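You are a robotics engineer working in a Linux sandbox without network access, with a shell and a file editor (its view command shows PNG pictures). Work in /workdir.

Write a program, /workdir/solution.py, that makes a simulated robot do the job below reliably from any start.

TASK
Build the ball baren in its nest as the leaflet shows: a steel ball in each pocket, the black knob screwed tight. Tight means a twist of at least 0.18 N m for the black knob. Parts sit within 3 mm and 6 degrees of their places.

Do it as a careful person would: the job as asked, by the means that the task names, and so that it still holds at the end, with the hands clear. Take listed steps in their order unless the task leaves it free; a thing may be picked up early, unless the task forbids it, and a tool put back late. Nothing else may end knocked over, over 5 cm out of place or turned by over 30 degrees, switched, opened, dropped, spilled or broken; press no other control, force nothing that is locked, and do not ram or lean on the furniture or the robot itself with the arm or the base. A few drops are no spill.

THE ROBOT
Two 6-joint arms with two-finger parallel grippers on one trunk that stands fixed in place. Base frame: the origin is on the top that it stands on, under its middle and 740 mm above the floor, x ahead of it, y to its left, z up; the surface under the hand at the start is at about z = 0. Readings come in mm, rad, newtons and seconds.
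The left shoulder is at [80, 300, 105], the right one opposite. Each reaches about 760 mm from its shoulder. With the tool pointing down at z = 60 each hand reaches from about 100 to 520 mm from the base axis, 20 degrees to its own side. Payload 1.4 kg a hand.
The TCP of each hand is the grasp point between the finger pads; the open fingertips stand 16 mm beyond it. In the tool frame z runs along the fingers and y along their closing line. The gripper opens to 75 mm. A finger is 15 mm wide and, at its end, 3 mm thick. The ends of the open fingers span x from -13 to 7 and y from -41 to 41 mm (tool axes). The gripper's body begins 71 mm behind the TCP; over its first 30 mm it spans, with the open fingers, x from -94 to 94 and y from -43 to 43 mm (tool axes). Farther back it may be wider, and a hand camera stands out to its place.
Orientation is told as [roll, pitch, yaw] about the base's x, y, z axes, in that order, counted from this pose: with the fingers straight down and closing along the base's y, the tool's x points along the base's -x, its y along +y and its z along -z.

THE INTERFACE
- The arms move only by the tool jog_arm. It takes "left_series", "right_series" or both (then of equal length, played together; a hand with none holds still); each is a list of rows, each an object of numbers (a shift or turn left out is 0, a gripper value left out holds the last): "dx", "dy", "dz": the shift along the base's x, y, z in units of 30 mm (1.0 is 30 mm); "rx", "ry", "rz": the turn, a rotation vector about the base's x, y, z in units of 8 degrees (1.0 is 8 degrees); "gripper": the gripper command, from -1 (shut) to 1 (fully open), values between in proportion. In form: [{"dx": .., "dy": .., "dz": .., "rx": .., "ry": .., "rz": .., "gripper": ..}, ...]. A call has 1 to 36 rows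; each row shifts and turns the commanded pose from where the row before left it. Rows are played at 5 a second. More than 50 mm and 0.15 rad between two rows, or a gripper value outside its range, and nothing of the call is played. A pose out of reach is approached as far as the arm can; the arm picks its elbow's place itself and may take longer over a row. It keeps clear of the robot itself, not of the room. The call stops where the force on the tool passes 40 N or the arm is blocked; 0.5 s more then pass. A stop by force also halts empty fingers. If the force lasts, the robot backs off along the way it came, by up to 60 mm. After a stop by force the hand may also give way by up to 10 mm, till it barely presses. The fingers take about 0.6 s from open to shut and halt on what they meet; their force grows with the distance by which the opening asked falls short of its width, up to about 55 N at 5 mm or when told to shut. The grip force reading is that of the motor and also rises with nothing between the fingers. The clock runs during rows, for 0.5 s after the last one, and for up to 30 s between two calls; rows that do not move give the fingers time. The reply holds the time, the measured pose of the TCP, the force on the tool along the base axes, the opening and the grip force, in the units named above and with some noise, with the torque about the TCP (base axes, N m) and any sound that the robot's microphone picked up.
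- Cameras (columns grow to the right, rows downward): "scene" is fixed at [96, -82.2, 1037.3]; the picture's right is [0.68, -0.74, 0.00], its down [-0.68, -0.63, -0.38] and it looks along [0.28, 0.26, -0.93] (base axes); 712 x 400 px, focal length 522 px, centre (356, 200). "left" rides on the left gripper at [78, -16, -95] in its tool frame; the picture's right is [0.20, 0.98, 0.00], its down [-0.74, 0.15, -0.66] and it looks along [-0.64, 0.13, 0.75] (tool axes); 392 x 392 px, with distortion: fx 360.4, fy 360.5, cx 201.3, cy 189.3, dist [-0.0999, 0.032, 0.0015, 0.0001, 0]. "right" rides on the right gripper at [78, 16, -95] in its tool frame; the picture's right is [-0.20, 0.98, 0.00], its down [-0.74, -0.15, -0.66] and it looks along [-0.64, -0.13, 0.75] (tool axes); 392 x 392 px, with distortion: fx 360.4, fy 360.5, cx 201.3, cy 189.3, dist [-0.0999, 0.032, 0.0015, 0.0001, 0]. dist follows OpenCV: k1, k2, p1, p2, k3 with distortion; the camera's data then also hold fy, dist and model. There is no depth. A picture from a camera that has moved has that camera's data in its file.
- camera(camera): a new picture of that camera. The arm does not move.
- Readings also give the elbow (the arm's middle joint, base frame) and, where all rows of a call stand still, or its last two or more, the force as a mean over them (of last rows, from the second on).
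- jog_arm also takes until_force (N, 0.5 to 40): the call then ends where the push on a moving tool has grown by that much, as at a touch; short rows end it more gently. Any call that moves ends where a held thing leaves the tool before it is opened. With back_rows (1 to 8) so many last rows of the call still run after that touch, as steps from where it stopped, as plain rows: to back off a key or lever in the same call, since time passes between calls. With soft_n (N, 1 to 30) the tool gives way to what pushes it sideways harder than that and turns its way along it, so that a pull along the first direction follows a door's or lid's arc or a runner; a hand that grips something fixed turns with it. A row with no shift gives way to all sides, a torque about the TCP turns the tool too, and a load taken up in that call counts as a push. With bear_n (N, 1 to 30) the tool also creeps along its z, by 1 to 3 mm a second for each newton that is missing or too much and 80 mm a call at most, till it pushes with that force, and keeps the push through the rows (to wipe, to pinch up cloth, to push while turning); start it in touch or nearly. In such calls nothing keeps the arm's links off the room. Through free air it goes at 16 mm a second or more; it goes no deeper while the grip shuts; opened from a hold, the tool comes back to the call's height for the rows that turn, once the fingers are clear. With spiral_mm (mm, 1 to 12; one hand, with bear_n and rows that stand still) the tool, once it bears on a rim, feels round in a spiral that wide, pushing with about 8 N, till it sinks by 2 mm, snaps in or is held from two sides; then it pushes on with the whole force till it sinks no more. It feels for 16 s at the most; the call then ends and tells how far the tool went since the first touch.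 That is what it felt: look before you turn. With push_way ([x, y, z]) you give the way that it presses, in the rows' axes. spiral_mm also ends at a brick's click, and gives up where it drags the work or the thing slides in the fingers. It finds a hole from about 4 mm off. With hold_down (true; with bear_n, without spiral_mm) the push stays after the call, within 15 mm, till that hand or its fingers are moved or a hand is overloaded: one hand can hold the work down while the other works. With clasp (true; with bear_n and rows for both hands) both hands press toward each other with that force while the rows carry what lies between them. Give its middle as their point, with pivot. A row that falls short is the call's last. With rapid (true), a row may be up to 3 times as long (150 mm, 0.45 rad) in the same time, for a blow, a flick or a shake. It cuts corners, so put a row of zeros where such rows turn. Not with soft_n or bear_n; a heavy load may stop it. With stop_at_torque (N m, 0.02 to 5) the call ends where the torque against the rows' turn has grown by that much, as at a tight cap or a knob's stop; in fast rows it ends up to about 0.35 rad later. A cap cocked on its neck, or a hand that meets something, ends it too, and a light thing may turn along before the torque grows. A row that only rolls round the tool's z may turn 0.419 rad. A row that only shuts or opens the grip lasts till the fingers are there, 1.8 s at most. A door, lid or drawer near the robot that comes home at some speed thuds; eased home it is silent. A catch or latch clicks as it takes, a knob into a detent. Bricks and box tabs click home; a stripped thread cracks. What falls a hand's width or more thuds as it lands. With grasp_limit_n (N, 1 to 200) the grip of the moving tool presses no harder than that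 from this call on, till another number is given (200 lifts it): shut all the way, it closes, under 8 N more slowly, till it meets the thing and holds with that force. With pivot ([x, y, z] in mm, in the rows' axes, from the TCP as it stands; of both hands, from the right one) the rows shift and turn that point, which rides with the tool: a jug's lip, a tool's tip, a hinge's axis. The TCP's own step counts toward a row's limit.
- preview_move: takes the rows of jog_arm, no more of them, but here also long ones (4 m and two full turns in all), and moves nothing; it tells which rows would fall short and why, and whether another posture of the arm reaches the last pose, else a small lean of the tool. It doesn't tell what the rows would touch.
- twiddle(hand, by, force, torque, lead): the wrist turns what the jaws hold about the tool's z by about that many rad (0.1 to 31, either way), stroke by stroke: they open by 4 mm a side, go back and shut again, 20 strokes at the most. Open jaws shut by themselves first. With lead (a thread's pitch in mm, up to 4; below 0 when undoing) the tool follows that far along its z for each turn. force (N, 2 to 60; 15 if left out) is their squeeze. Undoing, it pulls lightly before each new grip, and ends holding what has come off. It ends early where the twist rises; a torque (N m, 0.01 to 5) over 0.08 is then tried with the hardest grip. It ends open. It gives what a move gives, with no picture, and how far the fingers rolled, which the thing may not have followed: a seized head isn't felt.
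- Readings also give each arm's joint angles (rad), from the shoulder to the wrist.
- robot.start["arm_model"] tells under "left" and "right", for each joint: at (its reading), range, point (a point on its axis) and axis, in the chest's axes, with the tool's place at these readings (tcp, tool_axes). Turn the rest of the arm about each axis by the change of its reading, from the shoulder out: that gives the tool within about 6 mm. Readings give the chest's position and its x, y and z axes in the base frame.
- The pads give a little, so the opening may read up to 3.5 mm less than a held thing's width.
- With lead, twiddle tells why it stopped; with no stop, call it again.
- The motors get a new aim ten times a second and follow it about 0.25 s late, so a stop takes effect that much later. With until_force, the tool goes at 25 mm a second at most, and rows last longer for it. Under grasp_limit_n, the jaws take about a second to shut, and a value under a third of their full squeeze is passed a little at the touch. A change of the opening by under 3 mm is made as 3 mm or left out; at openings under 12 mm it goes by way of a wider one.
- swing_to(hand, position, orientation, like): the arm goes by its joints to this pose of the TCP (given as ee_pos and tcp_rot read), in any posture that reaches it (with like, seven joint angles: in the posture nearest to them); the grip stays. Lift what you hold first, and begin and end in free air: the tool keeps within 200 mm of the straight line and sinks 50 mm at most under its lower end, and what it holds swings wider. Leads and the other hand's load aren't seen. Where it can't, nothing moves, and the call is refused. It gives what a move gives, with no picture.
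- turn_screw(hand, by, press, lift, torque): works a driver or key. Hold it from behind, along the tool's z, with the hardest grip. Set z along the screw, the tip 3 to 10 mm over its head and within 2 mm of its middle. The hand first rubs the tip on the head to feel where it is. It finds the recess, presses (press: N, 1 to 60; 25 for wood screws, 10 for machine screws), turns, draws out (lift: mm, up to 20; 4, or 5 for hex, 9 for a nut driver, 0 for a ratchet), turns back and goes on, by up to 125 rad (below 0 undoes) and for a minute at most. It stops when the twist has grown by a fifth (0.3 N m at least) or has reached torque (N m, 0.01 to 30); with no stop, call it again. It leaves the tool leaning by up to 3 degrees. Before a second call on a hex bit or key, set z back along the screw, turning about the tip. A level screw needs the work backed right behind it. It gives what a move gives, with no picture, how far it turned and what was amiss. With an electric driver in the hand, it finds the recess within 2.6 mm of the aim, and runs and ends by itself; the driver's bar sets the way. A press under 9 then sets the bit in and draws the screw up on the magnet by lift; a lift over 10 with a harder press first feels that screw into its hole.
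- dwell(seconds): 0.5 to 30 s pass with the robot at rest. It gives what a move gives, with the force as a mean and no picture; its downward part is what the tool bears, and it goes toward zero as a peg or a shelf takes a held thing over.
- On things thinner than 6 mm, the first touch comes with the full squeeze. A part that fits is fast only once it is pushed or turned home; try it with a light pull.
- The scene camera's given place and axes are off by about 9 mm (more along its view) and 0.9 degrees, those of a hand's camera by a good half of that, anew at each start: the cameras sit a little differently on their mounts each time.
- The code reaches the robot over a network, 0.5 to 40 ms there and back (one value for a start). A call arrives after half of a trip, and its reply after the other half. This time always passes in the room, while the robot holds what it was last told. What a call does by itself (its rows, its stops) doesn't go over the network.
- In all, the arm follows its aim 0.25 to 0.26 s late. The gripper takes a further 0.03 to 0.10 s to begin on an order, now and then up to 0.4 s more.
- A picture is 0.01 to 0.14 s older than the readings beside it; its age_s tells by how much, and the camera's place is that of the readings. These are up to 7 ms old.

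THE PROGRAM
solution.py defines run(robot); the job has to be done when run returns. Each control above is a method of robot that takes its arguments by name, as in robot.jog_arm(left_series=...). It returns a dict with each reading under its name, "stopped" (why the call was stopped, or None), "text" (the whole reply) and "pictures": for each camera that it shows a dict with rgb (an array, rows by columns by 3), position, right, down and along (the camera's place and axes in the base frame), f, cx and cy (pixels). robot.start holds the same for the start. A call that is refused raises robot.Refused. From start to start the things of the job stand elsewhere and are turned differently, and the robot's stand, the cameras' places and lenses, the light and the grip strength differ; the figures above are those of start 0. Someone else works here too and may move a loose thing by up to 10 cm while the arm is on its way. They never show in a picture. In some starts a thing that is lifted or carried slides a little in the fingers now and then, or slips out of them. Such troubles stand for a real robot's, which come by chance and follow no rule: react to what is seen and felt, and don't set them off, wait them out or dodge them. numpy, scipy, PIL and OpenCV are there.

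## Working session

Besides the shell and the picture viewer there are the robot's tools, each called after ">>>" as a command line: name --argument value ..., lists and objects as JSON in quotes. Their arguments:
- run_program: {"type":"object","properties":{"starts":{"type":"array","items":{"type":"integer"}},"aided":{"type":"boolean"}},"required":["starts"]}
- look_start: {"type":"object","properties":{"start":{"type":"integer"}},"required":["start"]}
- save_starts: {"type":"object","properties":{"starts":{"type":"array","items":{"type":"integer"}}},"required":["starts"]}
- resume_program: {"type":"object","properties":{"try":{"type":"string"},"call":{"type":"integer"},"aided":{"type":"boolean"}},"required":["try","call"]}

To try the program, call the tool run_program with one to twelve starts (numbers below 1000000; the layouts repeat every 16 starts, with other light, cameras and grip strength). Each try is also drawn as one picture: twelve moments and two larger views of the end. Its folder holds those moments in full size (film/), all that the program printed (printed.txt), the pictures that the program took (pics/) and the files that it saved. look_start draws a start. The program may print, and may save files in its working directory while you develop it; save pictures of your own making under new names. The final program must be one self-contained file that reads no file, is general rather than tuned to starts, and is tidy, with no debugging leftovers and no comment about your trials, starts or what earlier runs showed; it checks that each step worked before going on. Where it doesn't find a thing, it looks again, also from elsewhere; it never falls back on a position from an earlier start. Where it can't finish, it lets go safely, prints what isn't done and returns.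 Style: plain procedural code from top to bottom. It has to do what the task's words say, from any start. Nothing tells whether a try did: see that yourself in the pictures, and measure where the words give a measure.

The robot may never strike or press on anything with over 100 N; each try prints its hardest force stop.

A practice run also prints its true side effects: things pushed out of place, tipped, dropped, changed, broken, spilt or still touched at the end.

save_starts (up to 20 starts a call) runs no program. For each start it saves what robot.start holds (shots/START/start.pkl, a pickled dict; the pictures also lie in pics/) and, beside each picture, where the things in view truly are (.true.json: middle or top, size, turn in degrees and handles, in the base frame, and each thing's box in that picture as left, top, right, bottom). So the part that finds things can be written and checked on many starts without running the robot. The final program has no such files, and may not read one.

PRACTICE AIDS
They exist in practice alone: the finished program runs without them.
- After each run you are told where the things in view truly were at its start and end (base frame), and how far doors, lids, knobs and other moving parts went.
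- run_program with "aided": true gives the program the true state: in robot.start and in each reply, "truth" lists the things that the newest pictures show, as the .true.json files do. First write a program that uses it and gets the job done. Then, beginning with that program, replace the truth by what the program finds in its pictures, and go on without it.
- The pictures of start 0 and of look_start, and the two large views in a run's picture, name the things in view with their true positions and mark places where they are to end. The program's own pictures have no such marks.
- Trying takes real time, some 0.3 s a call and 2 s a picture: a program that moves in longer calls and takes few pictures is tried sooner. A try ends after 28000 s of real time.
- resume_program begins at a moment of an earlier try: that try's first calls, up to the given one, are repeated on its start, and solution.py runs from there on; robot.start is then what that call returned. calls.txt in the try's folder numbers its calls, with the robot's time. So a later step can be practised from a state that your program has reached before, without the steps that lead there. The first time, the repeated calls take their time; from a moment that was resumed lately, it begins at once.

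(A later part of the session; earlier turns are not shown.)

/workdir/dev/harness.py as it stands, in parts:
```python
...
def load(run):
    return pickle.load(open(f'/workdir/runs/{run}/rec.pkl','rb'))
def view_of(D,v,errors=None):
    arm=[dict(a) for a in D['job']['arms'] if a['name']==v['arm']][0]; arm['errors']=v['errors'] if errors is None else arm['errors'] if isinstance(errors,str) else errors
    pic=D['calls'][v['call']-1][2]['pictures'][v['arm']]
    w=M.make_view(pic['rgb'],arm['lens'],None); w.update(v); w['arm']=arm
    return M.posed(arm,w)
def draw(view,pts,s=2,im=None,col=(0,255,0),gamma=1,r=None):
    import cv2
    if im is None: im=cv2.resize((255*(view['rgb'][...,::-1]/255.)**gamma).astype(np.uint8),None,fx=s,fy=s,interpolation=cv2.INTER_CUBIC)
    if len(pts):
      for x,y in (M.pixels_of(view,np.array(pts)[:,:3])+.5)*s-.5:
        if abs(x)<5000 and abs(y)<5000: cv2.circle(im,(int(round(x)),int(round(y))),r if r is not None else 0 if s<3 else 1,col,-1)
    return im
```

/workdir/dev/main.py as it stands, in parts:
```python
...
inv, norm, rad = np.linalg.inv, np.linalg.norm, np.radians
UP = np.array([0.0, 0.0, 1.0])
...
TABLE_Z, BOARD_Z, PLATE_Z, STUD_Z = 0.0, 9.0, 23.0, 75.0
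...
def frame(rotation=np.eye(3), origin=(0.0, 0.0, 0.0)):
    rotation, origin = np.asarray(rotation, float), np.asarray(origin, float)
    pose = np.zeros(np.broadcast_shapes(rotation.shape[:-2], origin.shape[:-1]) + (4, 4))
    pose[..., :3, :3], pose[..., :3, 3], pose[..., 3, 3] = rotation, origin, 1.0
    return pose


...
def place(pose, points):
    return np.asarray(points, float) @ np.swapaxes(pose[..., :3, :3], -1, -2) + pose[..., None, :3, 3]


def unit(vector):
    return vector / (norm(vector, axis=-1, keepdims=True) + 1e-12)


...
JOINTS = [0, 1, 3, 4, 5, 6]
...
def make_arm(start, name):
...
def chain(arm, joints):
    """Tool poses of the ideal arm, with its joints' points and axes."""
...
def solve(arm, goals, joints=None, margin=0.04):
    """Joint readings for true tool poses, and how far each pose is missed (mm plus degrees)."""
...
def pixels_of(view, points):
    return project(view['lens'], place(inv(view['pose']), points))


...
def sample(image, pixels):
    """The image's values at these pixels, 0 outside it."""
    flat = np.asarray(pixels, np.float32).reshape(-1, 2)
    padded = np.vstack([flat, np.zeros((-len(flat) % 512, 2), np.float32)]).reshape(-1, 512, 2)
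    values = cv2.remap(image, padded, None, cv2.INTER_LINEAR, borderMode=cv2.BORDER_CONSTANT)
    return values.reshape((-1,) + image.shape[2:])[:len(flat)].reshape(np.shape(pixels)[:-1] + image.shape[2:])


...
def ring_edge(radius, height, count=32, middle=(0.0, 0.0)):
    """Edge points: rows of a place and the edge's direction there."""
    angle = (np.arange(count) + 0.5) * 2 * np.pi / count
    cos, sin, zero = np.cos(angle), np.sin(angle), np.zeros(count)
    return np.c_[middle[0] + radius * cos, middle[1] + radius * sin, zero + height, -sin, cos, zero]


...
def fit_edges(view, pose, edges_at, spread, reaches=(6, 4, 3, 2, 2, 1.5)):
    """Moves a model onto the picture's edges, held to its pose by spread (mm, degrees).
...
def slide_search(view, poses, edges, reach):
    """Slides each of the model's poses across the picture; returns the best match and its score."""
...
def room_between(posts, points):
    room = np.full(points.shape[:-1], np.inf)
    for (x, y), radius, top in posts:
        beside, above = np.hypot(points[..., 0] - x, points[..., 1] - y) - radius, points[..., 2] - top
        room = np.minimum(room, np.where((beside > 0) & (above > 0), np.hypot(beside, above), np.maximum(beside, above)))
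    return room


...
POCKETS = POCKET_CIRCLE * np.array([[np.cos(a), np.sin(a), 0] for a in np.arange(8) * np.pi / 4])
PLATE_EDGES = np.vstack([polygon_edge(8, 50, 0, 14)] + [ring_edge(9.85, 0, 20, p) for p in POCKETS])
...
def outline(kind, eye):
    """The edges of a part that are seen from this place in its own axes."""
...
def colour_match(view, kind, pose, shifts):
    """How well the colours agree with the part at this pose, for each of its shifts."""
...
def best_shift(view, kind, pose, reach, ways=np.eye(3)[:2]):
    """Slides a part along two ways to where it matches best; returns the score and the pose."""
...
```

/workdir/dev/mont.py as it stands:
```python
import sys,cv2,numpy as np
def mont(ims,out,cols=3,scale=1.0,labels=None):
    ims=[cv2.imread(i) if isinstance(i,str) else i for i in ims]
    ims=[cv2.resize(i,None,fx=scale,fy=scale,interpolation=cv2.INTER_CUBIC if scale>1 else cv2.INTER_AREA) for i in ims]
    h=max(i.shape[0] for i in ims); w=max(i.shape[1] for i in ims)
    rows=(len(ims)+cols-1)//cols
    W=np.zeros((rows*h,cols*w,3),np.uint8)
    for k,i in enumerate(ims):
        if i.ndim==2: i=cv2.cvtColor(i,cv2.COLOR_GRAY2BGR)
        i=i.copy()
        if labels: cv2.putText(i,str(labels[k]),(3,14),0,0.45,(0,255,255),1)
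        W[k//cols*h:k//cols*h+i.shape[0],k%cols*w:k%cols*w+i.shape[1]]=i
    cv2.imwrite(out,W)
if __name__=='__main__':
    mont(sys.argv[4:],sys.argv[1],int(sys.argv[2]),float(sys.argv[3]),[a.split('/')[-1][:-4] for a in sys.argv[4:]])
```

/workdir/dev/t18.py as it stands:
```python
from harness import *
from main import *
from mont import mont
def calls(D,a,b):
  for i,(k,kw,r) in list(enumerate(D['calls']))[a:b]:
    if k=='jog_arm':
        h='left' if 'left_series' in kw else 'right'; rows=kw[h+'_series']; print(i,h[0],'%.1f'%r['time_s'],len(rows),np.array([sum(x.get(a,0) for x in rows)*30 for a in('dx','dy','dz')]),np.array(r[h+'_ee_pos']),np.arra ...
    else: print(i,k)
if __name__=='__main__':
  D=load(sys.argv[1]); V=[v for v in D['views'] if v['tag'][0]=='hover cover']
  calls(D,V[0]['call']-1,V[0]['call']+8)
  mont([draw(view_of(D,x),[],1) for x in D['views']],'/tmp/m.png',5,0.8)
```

```bash
cd /workdir/dev; cat > t28.py <<'EOF'
from t18 import *
run=sys.argv[1]; want=[int(x) for x in sys.argv[2].split(',')]
D=load(run); ims=[]
for v in D['views']:
    if v['call'] in want:
        ims.append(draw(view_of(D,v),[],1,gamma=.8)[:330])
mont(ims,'/tmp/m.png',4,1.0,want)
EOF
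python t28.py 016_start17 248,257,278,290,311,323,333,449; python - <<'EOF'
import sys; sys.path.insert(0,'/workdir/dev')
from t18 import *
D=load('016_start17'); calls(D,252,277); calls(D,444,467)
EOF
```

```text
252 l 415.0 2 [-0.5 -0.6 -1.1] [469.6 278.3  26.1] [-4.7  0.9  0.9] 63.9 0.0 None []
253 l 417.7 6 [0 0 0] [470.4 278.3  25.8] [ 2.  -1.1  3.2] 46.2 10.5 None []
254 l 419.5 6 [ 0.   0.1 20. ] [470.4 279.2  42.2] [-0.6 -0.2 -3.1] 46.2 10.7 None []
255 l 422.9 14 [-174.3 -285.6   62.4] [295.9  -7.1 105.3] [ 1.9 -2.7 -0.1] 46.2 10.7 None []
256 camera
257 l 424.1 3 [-2.2  2.7  2.4] [295.2  -7.2 108.3] [ 3.2 -4.   1.2] 46.2 10.6 None []
258 l 425.5 4 [-1.5  2.7 -6.6] [292.8  -3.5 103.1] [ 3.4 -4.2  1.2] 46.2 11.4 None []
259 l 426.4 2 [ 1.  -1.  -1.4] [293.   -3.  102.5] [ 1.1 -2.4  0.4] 46.2 10.5 None []
260 l 427.3 2 [ 0.8 -1.5 -0.8] [295.1  -6.3 102. ] [-3.8  3.9 -2.4] 46.2 10.5 None []
261 l 428.3 2 [-1.3  1.8 -0.3] [293.8  -4.2 100.6] [ 2.7 -4.8  1.3] 46.2 10.3 None []
262 l 430.6 9 [ -0.3  -0.8 -31. ] [290.9  -2.8  70.7] [ 0.8 -0.1  2.2] 48.6 19.0 None []
263 l 431.8 3 [ 2.6 -2.5 -3.5] [292.9  -5.2  66.8] [-3.2  3.2 -0.5] 48.6 19.1 None []
264 l 432.7 2 [ 0.5 -0.   0.4] [293.7  -5.5  66.9] [-4.3  4.9 -0.9] 48.6 18.4 None []
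265 l 433.7 2 [-0.3  0.3  0.3] [294.4  -5.7  67.7] [-3.3  3.5 -1.3] 48.6 19.2 None []
266 l 434.6 2 [-1.   0.5 -0.5] [292.9  -3.7  65.5] [ 2.2 -3.7 -0.6] 48.6 19.1 None []
267 l 435.6 2 [ 0.5 -1.5  1.7] [293.7  -7.   68.2] [-2.3  3.7 -2. ] 48.6 18.8 None []
268 l 436.5 2 [-0.3  1.8 -1. ] [294.1  -6.6  68.3] [-0.6 -0.2 -0.6] 48.6 18.9 None []
269 l 437.4 2 [-0.7  1.4 -1.1] [292.3  -3.3  64.9] [ 2.8 -4.8  0.4] 48.6 19.0 None []
270 l 439.6 8 [-0.1 -0.1 -7.5] [292.8  -3.3  62.4] [ 0.   0.1 10.7] 48.6 18.7 None []
271 l 440.9 5 [ 0.6 -1.9 -7.8] [292.7  -3.4  62.6] [-3.4  3.8  0.1] 48.6 19.3 stopped in row 4 (left hand): the force on the tool changed by as much as was asked; the commanded pose now lies on the row's line, as far along as the tool got ['stopped in row 4 (left hand)']
272 l 442.2 5 [ 0.7 -1.8 -8. ] [292.2  -4.   62.7] [-3.6  5.  -0.6] 48.6 18.8 stopped in row 4 (left hand): the force on the tool changed by as much as was asked; the commanded pose now lies on the row's line, as far along as the tool got ['stopped in row 4 (left hand)']
273 l 443.5 5 [ 1.2 -1.2 -8.1] [291.8  -4.3  62.8] [-1.6  1.6  1.4] 48.6 18.3 stopped in row 4 (left hand): the force on the tool changed by as much as was asked; the commanded pose now lies on the row's line, as far along as the tool got ['stopped in row 4 (left hand)']
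274 l 444.4 1 [0 0 0] [291.8  -4.3  62.8] [ 0.6 -0.4  1.5] 60.5 0.2 None []
275 l 446.8 9 [ 0.3  0.7 39.4] [293.6  -4.5  99.3] [ 0.8 -1.8 -2.7] 60.5 0.1 None []
276 l 448.8 7 [-7.4 11.2  9.7] [285.6   7.2 111.4] [-4.6  3.3 -2.2] 60.5 0.1 None []
444 r 805.5 2 [-1.9 -0.2 -2.1] [ 222.8 -218.    27.3] [-0.6 -2.   1.3] 63.9 0.1 None []
445 r 808.3 6 [0 0 0] [ 221.9 -218.3   27.1] [ 3.1  0.1 -0.3] 46.2 10.3 None []
446 r 810.0 6 [ 0.1 -0.2 20. ] [ 224.6 -217.3   44.1] [ 0.8 -0.2 -1.1] 46.2 10.6 None []
447 r 813.5 14 [ 79.  190.8  58.3] [303.6 -28.  103.6] [-3.8 -4.9 -2. ] 46.2 10.2 None []
448 camera
449 r 814.7 3 [-2.9 -0.8  2.6] [301.  -28.8 106.4] [-3.7 -5.2 -1.9] 46.2 10.7 None []
450 r 816.1 4 [-0.3  0.  -6.2] [300.  -30.5 101.4] [1.9 1.3 0.9] 46.2 10.7 None []
451 r 817.0 2 [ 0.8  1.9 -0.9] [301.1 -27.9 100.9] [-3.9 -5.2 -2.1] 46.2 10.6 None []
452 r 819.4 9 [ -0.7  -0.6 -32.7] [299.3 -29.   67. ] [3.8 4.2 0.9] 48.6 17.8 None []
453 r 820.3 2 [ 1.2  0.7 -1.1] [300.4 -28.5  66.6] [ 0.3 -0.2  0.1] 48.6 18.3 None []
454 r 821.2 2 [ 0.1  0.1 -0.7] [301.3 -25.9  67.2] [-3.5 -5.7 -1.6] 48.6 18.0 None []
455 r 822.2 2 [-0.8 -2.4 -1.3] [300.1 -29.2  64.7] [-2.5 -3.2 -2. ] 48.6 17.5 None []
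456 r 823.1 2 [0.4 0.8 1.2] [301.  -28.5  65.7] [-3.5 -2.5 -2.3] 48.6 17.7 None []
457 r 824.1 2 [-0.5  0.1  0.2] [301.7 -27.7  66.6] [-3.1 -3.3 -2.4] 48.6 17.2 None []
458 r 825.0 2 [-1.2 -0.7 -0.7] [300.2 -29.   65.5] [2.2 4.1 0.7] 48.6 17.7 None []
459 r 826.0 2 [0.3 0.6 0.4] [300.3 -29.   65.3] [0.8 1.2 0.1] 48.6 18.1 None []
460 r 828.1 8 [-0.   0.1 -7.5] [299.4 -29.4  60.9] [2.9 3.8 9.4] 48.6 18.3 None []
461 r 829.6 5 [ 0.9  1.1 -7.7] [298.2 -29.   59.1] [ 1.2  1.1 17.1] 48.6 18.5 None []
462 r 831.2 5 [ 2.1  0.7 -5.9] [298.3 -29.8  53.1] [-0.9 -0.5 17.8] 49.0 15.4 None []
463 r 832.1 1 [0 0 0] [299.5 -28.8  49.2] [-3.4 -5.1  7.7] 60.2 0.7 None []
464 r 834.9 11 [ 0.4 -0.5 52.9] [302.7 -27.1  94.1] [-0.2  0.5 -2.6] 60.2 0.1 None []
465 r 836.2 4 [ 0.1 -0.1  7.7] [303.6 -26.7 103.6] [-1.6 -1.2 -1.9] 60.2 0.0 None []
466 r 837.6 4 [-12.5 -14.7   2.4] [291.3 -43.5 106.4] [ 1.8  2.6 -0.3] 60.2 0.1 None []
```

View /tmp/m.png

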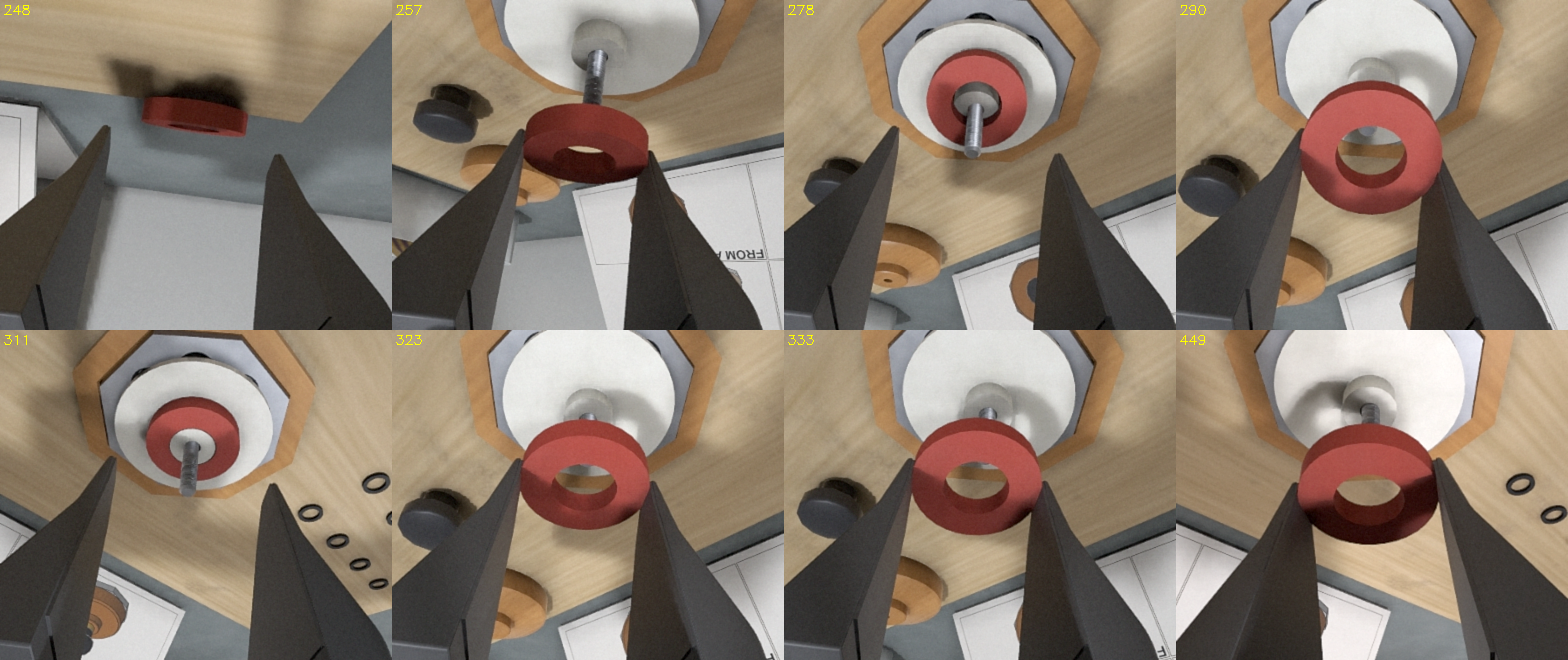

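```bash
cd /workdir/dev; cat > t29.py <<'EOF'
from t18 import *
np.set_printoptions(precision=2,linewidth=200)
def steps(D,a,b):
  for i in range(a,b):
    k,kw,r=D['calls'][i]
    if k!='jog_arm': continue
    h='left' if 'left_series' in kw else 'right'; rows=kw[h+'_series']; p=D['calls'][i-1][2]
    if h+'_ee_pos' not in p: p=D['calls'][i-2][2]
    arm=make_arm(D['start'],h)
    q0=np.array(p[h+'_joint angles'])[JOINTS]; q1=np.array(r[h+'_joint angles'])[JOINTS]
    pose,pts,ax=chain(arm,q0); J=np.concatenate([np.cross(ax,pose[:3,3]-pts),ax],1).T
    d=np.array([sum(x.get(a,0) for x in rows) for a in('dx','dy','dz','rx','ry','rz')])*np.r_[30,30,30,rad([8,8,8])]
    print(i,'ask',np.degrees(np.linalg.solve(J,d)),'got',np.degrees(q1-q0),np.array(r[h+'_ee_pos'])-p[h+'_ee_pos'])
if __name__=='__main__':
  D=load(sys.argv[1]); steps(D,int(sys.argv[2]),int(sys.argv[3]))
EOF
python t29.py 016_start17 257 270;  python t29.py 016_start17 450 460
```

```text
257 ask [ 0.37 -0.5  -0.11  0.99  0.84  0.04] got [ 0.29 -0.46  0.    0.    0.63  0.  ] [-0.7 -0.1  3. ]
258 ask [ 0.03  0.23  0.96 -0.31  0.24  0.01] got [0.   0.   1.03 0.   0.   0.  ] [-2.4  3.7 -5.2]
259 ask [-0.03  0.5  -0.3  -0.    0.    0.  ] got [-0.06  0.    0.    0.    0.    0.  ] [ 0.2  0.5 -0.6]
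260 ask [ 0.04  0.46 -0.36  0.    0.    0.  ] got [ 0.06  0.86 -1.03  0.17  0.    0.  ] [ 2.1 -3.3 -0.5]
261 ask [-0.01 -0.4   0.49 -0.    0.   -0.  ] got [ 0.   -0.17  0.52  0.    0.   -0.11] [-1.3  2.1 -1.4]
262 ask [ 0.2   0.5   6.73 -7.83  0.24  0.13] got [ 0.4   0.17  6.93 -7.68  0.57  0.23] [ -2.9   1.4 -29.9]
263 ask [-0.08  1.29 -0.82 -0.01  0.    0.  ] got [ 0.    1.2  -0.63 -0.11  0.11  0.  ] [ 2.  -2.4 -3.9]
264 ask [-0.06 -0.01 -0.06 -0.01  0.    0.  ] got [ 0.    0.23 -0.11  0.    0.   -0.11] [ 0.8 -0.3  0.1]
265 ask [ 0.01 -0.12  0.09 -0.   -0.    0.  ] got [-0.06 -0.11 -0.17  0.    0.    0.  ] [ 0.7 -0.2  0.8]
266 ask [ 0.07 -0.1   0.2  -0.   -0.   -0.  ] got [ 0.   -0.11  0.52  0.    0.    0.  ] [-1.5  2.  -2.2]
267 ask [ 0.08 -0.01 -0.28 -0.01  0.    0.  ] got [ 0.17  0.11 -0.63  0.    0.    0.11] [ 0.8 -3.3  2.7]
268 ask [-0.13 -0.13  0.32 -0.    0.   -0.  ] got [-0.11  0.    0.    0.    0.   -0.11] [0.4 0.4 0.1]
269 ask [-0.05 -0.09  0.3  -0.    0.   -0.  ] got [-0.06 -0.11  0.8   0.    0.    0.  ] [-1.8  3.3 -3.4]
450 ask [-0.    0.04  1.36 -1.26 -0.07  0.12] got [-0.11  0.52  0.46  0.   -0.23 -0.11] [-1.  -1.7 -5. ]
451 ask [ 0.1   0.44 -0.47 -0.01  0.   -0.  ] got [ 0.17  0.46 -0.69  0.    0.    0.  ] [ 1.1  2.6 -0.5]
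452 ask [ 0.06 -1.16  9.08 -8.61  0.15  0.3 ] got [ 0.   -0.4   8.31 -8.14  0.    0.11] [ -1.8  -1.1 -33.9]
453 ask [-0.07  0.39 -0.34  0.01  0.01  0.  ] got [ 0.    0.11 -0.11 -0.17  0.    0.  ] [ 1.1  0.5 -0.4]
454 ask [ 0.    0.16 -0.07  0.01 -0.    0.  ] got [ 0.23  0.29 -0.57  0.    0.11  0.11] [0.9 2.6 0.6]
455 ask [-0.16 -0.09  0.48  0.04 -0.    0.  ] got [-0.23  0.    0.69  0.   -0.11 -0.11] [-1.2 -3.3 -2.5]
456 ask [ 0.04 -0.11 -0.14 -0.02 -0.   -0.  ] got [-0.06  0.   -0.29  0.    0.    0.  ] [0.9 0.7 1. ]
457 ask [ 0.07 -0.07  0.07 -0.   -0.   -0.  ] got [ 0.    0.   -0.23  0.    0.    0.  ] [0.7 0.8 0.9]
458 ask [ 0.07 -0.05  0.27  0.01 -0.   -0.  ] got [ 0.   -0.06  0.52  0.    0.    0.  ] [-1.5 -1.3 -1.1]
459 ask [ 0.03  0.01 -0.12 -0.02  0.   -0.  ] got [ 0.    0.   -0.11  0.    0.    0.  ] [ 0.1  0.  -0.2]
```

```bash
cd /workdir/dev; python t28.py 016_start5 150,167,201,207,216,249,261,403; python - <<'EOF'
import sys; sys.path.insert(0,'/workdir/dev')
from t18 import *
D=load('016_start5'); 
import io,contextlib
f=io.StringIO()
with contextlib.redirect_stdout(f): calls(D,158,166); calls(D,194,200); calls(D,207,212)
print('\n'.join(l[:105] for l in f.getvalue().split('\n')))
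print(D['job']['plate'])
for v in D['views']:
    if v['call'] in(167,201,207,261): print(v['call'],v['tool'][:3,1],v['tool'][:3,2],v['tool'][:3,3])
for i,(k,kw,r) in enumerate(D['calls']):
    for t in r.get('truth') or []:
        if t['name']=='ball plate':
            if tuple(t['centre'])!=globals().get('last'): print(i,t['centre'],t.get('turn')); last=tuple(t['centre'])
EOF
```

```text
158 l 260.3 6 [ 0.2  0.  20. ] [341.  164.7  42.1] [ 2.3 -0.9 -1.4] 14.7 16.5 None []
159 l 263.7 14 [  33.  -231.3   20.2] [372.5 -63.9  64.9] [-5.6  4.2 -0.7] 14.7 17.0 None []
160 l 265.8 8 [  1.3  -2.8 -25.6] [374.5 -67.2  41.1] [-1.1  0.2  2.3] 14.7 16.1 None []
161 l 266.9 3 [-0.6  0.5 -3.6] [374.1 -70.4  39.8] [-5.7  4.9  3.1] 14.7 16.4 None []
162 l 268.0 3 [-0.2  3.8 -2.5] [376.1 -70.3  38.8] [ 1.9 -2.6  6.7] 14.7 16.4 None []
163 l 268.9 1 [0 0 0] [374.2 -67.7  36.2] [-2.6  1.   0.8] 23.7 0.0 None []
164 l 271.1 8 [ 0.3  0.1 31.5] [373.9 -66.2  61.8] [-0.7  0.3 -1.7] 23.7 0.1 None []
165 l 272.4 4 [0.  0.  6.2] [374.3 -67.   68. ] [-0.8 -0.4 -3.8] 23.7 0.0 None []
194 r 321.8 6 [ 0.1 -0.2 20.1] [231.    1.6  45.2] [ 0.4  0.2 -3.2] 14.7 16.3 None []
195 r 325.1 13 [ 148.  -106.6   20.7] [ 378.2 -105.1   71.2] [0.8 0.6 2. ] 14.7 16.0 None []
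196 r 326.9 8 [  0.8   0.3 -28.4] [ 374.  -108.7   53.7] [-2.2 -1.6  0.7] 14.7 16.6 stopped in row 7 (rig
197 r 328.4 6 [  4.9   4.  -12.9] [ 375.7 -111.1   49.4] [ 0.5 -0.9 -2.2] 14.7 16.5 stopped in row 5 (rig
198 r 329.3 1 [0 0 0] [ 374.9 -111.1   50. ] [ 2.2  0.9 -1.1] 23.7 0.1 None []
199 r 331.2 7 [ 0.  -0.2 23.7] [ 375.  -110.8   72.5] [ 0.1  0.6 -2.5] 23.7 0.0 None []
207 l 348.6 29 [ 7.1 -7.8  1. ] [473.  237.   41.2] [ 7.1 -1.3  0.5] 29.8 0.0 None []
208 l 349.9 4 [ 0.9  2.9 -6.1] [473.5 239.   35.8] [ 6.2 -1.   0.2] 29.8 0.1 None []
209 l 351.8 7 [  0.2   0.8 -18.2] [473.2 240.1  23.7] [-5.7  0.2  6. ] 29.6 0.0 None []
210 l 353.1 4 [ 0.5 -0.3 -8.1] [473.2 238.5  23.8] [-1.   1.4  3.8] 29.8 0.2 stopped in row 4 (left hand)
211 l 354.6 5 [ 0.2  0.  17.4] [473.5 238.6  37.4] [ 2.2 -0.4 -1.9] 29.8 0.1 None []

[[   1.    -0.     0.   369.9]
 [   0.     1.     0.  -101.9]
 [   0.     0.     1.    23. ]
 [   0.     0.     0.     1. ]]
167 [ 1.  -0.1 -0. ] [-0.1 -0.6 -0.8] [394.  -71.7  70.8]
201 [-0.5  0.9 -0. ] [ 0.1  0.  -1. ] [ 396.7 -109.    73.2]
207 [1.  0.2 0. ] [ 0.  -0.1 -1. ] [487.8 253.1  44.5]
261 [-1.   0.1  0. ] [ 0.   0.1 -1. ] [490.2 248.4  47.5]
0 [350.0, -110.0, 44.0] None
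254 [351.0, -112.0, 44.0] None
341 [352.0, -105.0, 44.0] None
342 [352.0, -106.0, 44.0] None
```

View /tmp/m.png

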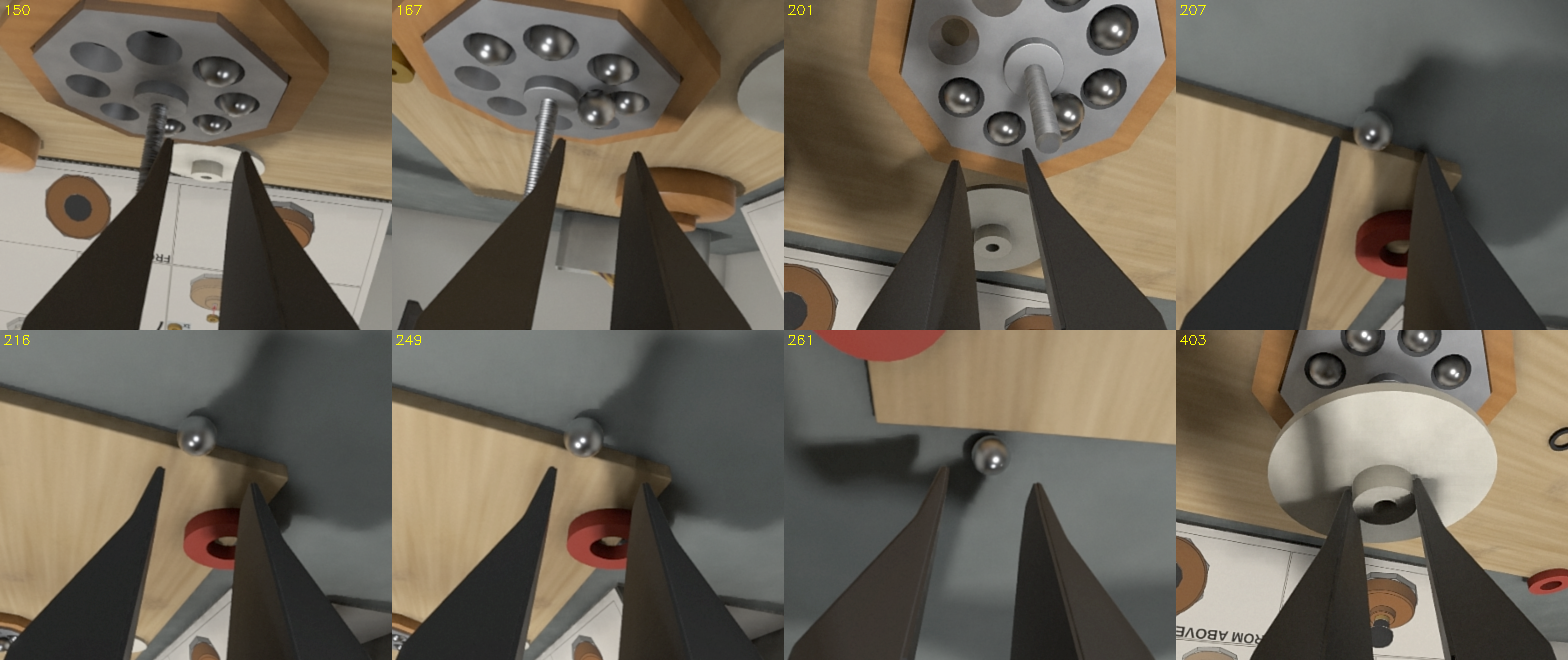

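```bash
cd /workdir/dev; cat > t30.py <<'EOF'
from t18 import *
rows=[];crops=[]
for run in ('016_start5','016_start17','013_start17'):
  D=load(run); job=D['job']; truth={}
  for v in D['views']:
    if v['plate'] is None or v['call']<78 or not v['truth']: continue
    P=[t for t in v['truth'] if t['name']=='ball plate']
    if not P or any(t['name'].endswith('disc') and norm(np.array(t['centre'][:2])-P[0]['centre'][:2])<60 for t in v['truth']): continue
    if norm(v['pose'][:3,3]-v['plate'][:3,3])>260: continue
    w=view_of(D,v); 
    pose=slide_search(w,[v['plate']],PLATE_EDGES[::2],15)[0]
    plate,q=fit_edges(w,pose,lambda _:PLATE_EDGES,[5,5,1.5,.4,.4,3],(4,3,2,2))
    middles=place(plate,POCKETS-3*UP)
    sight = middles[:, None] + (w['pose'][:3, 3] - middles)[:, None] * np.linspace(0, 1, 120)[:, None]
    hidden = room_between([(plate[:2, 3], 4, STUD_Z)], sight).min(1) < 8
    rims = pixels_of(w, middles[:, None] + ring_edge(6, 6, 8)[:, :3])
    shown = ~hidden & (sample(w['free'], rims).min(1) > 0.9)
    B=np.array([t['centre'] for t in v['truth'] if t['name']=='steel ball']+[[0,0,0]])-np.r_[P[0]['centre'][:2],0]
    for k in np.flatnonzero(shown):
        f=(norm(B-POCKETS[k]-[0,0,20],axis=1)<4).any()
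        g=colour_match(w,'ball',frame(origin=middles[k]),np.zeros((1,3)))[0]
        s=best_shift(w,'ball',frame(origin=middles[k]),1.6)[0]
        e=outline('ball',w['pose'][:3,3]-middles[k]); 
        sight=unit(w['pose'][:3,3]-middles[k])
        rows.append((f,g,s,q,np.degrees(np.arccos(sight[2])),v['call'],k))
        c=pixels_of(w,[middles[k]])[0]; crops.append(cv2.getRectSubPix(np.ascontiguousarray(w['rgb'][...,::-1]),(64,64),tuple(map(float,c))))
R=np.array(rows); pickle.dump((R,crops),open('/tmp/pock.pkl','wb'))
np.set_printoptions(precision=2)
for f in(0,1):
    X=R[R[:,0]==f]; print(f,len(X),'glint',np.percentile(X[:,1],[0,1,5,50,95,99,100]),'score',np.percentile(X[:,2],[0,1,5,50,95,99,100]),'q',np.percentile(X[:,3],[0,5,50]))
E=np.flatnonzero(R[:,0]==0); F=np.flatnonzero(R[:,0]==1)
sel=list(E[np.argsort(-R[E,2])[:12]])+list(F[np.argsort(R[F,2])[:12]])
mont([crops[i] for i in sel],'/tmp/m.png',12,2,['%d %d %d'%(R[i,1]*100,R[i,2]*100,R[i,3]*100) for i in sel])
EOF
python t30.py
```

```text
0 54 glint [0.   0.   0.   0.   0.09 0.17 0.18] score [-0.02 -0.01  0.06  0.28  0.59  0.81  0.84] q [0.81 0.86 0.95]
1 233 glint [0.11 0.19 1.3  1.3  1.3  1.3  1.3 ] score [0.37 0.64 0.73 1.23 1.35 1.37 1.38] q [0.82 0.9  0.95]
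```

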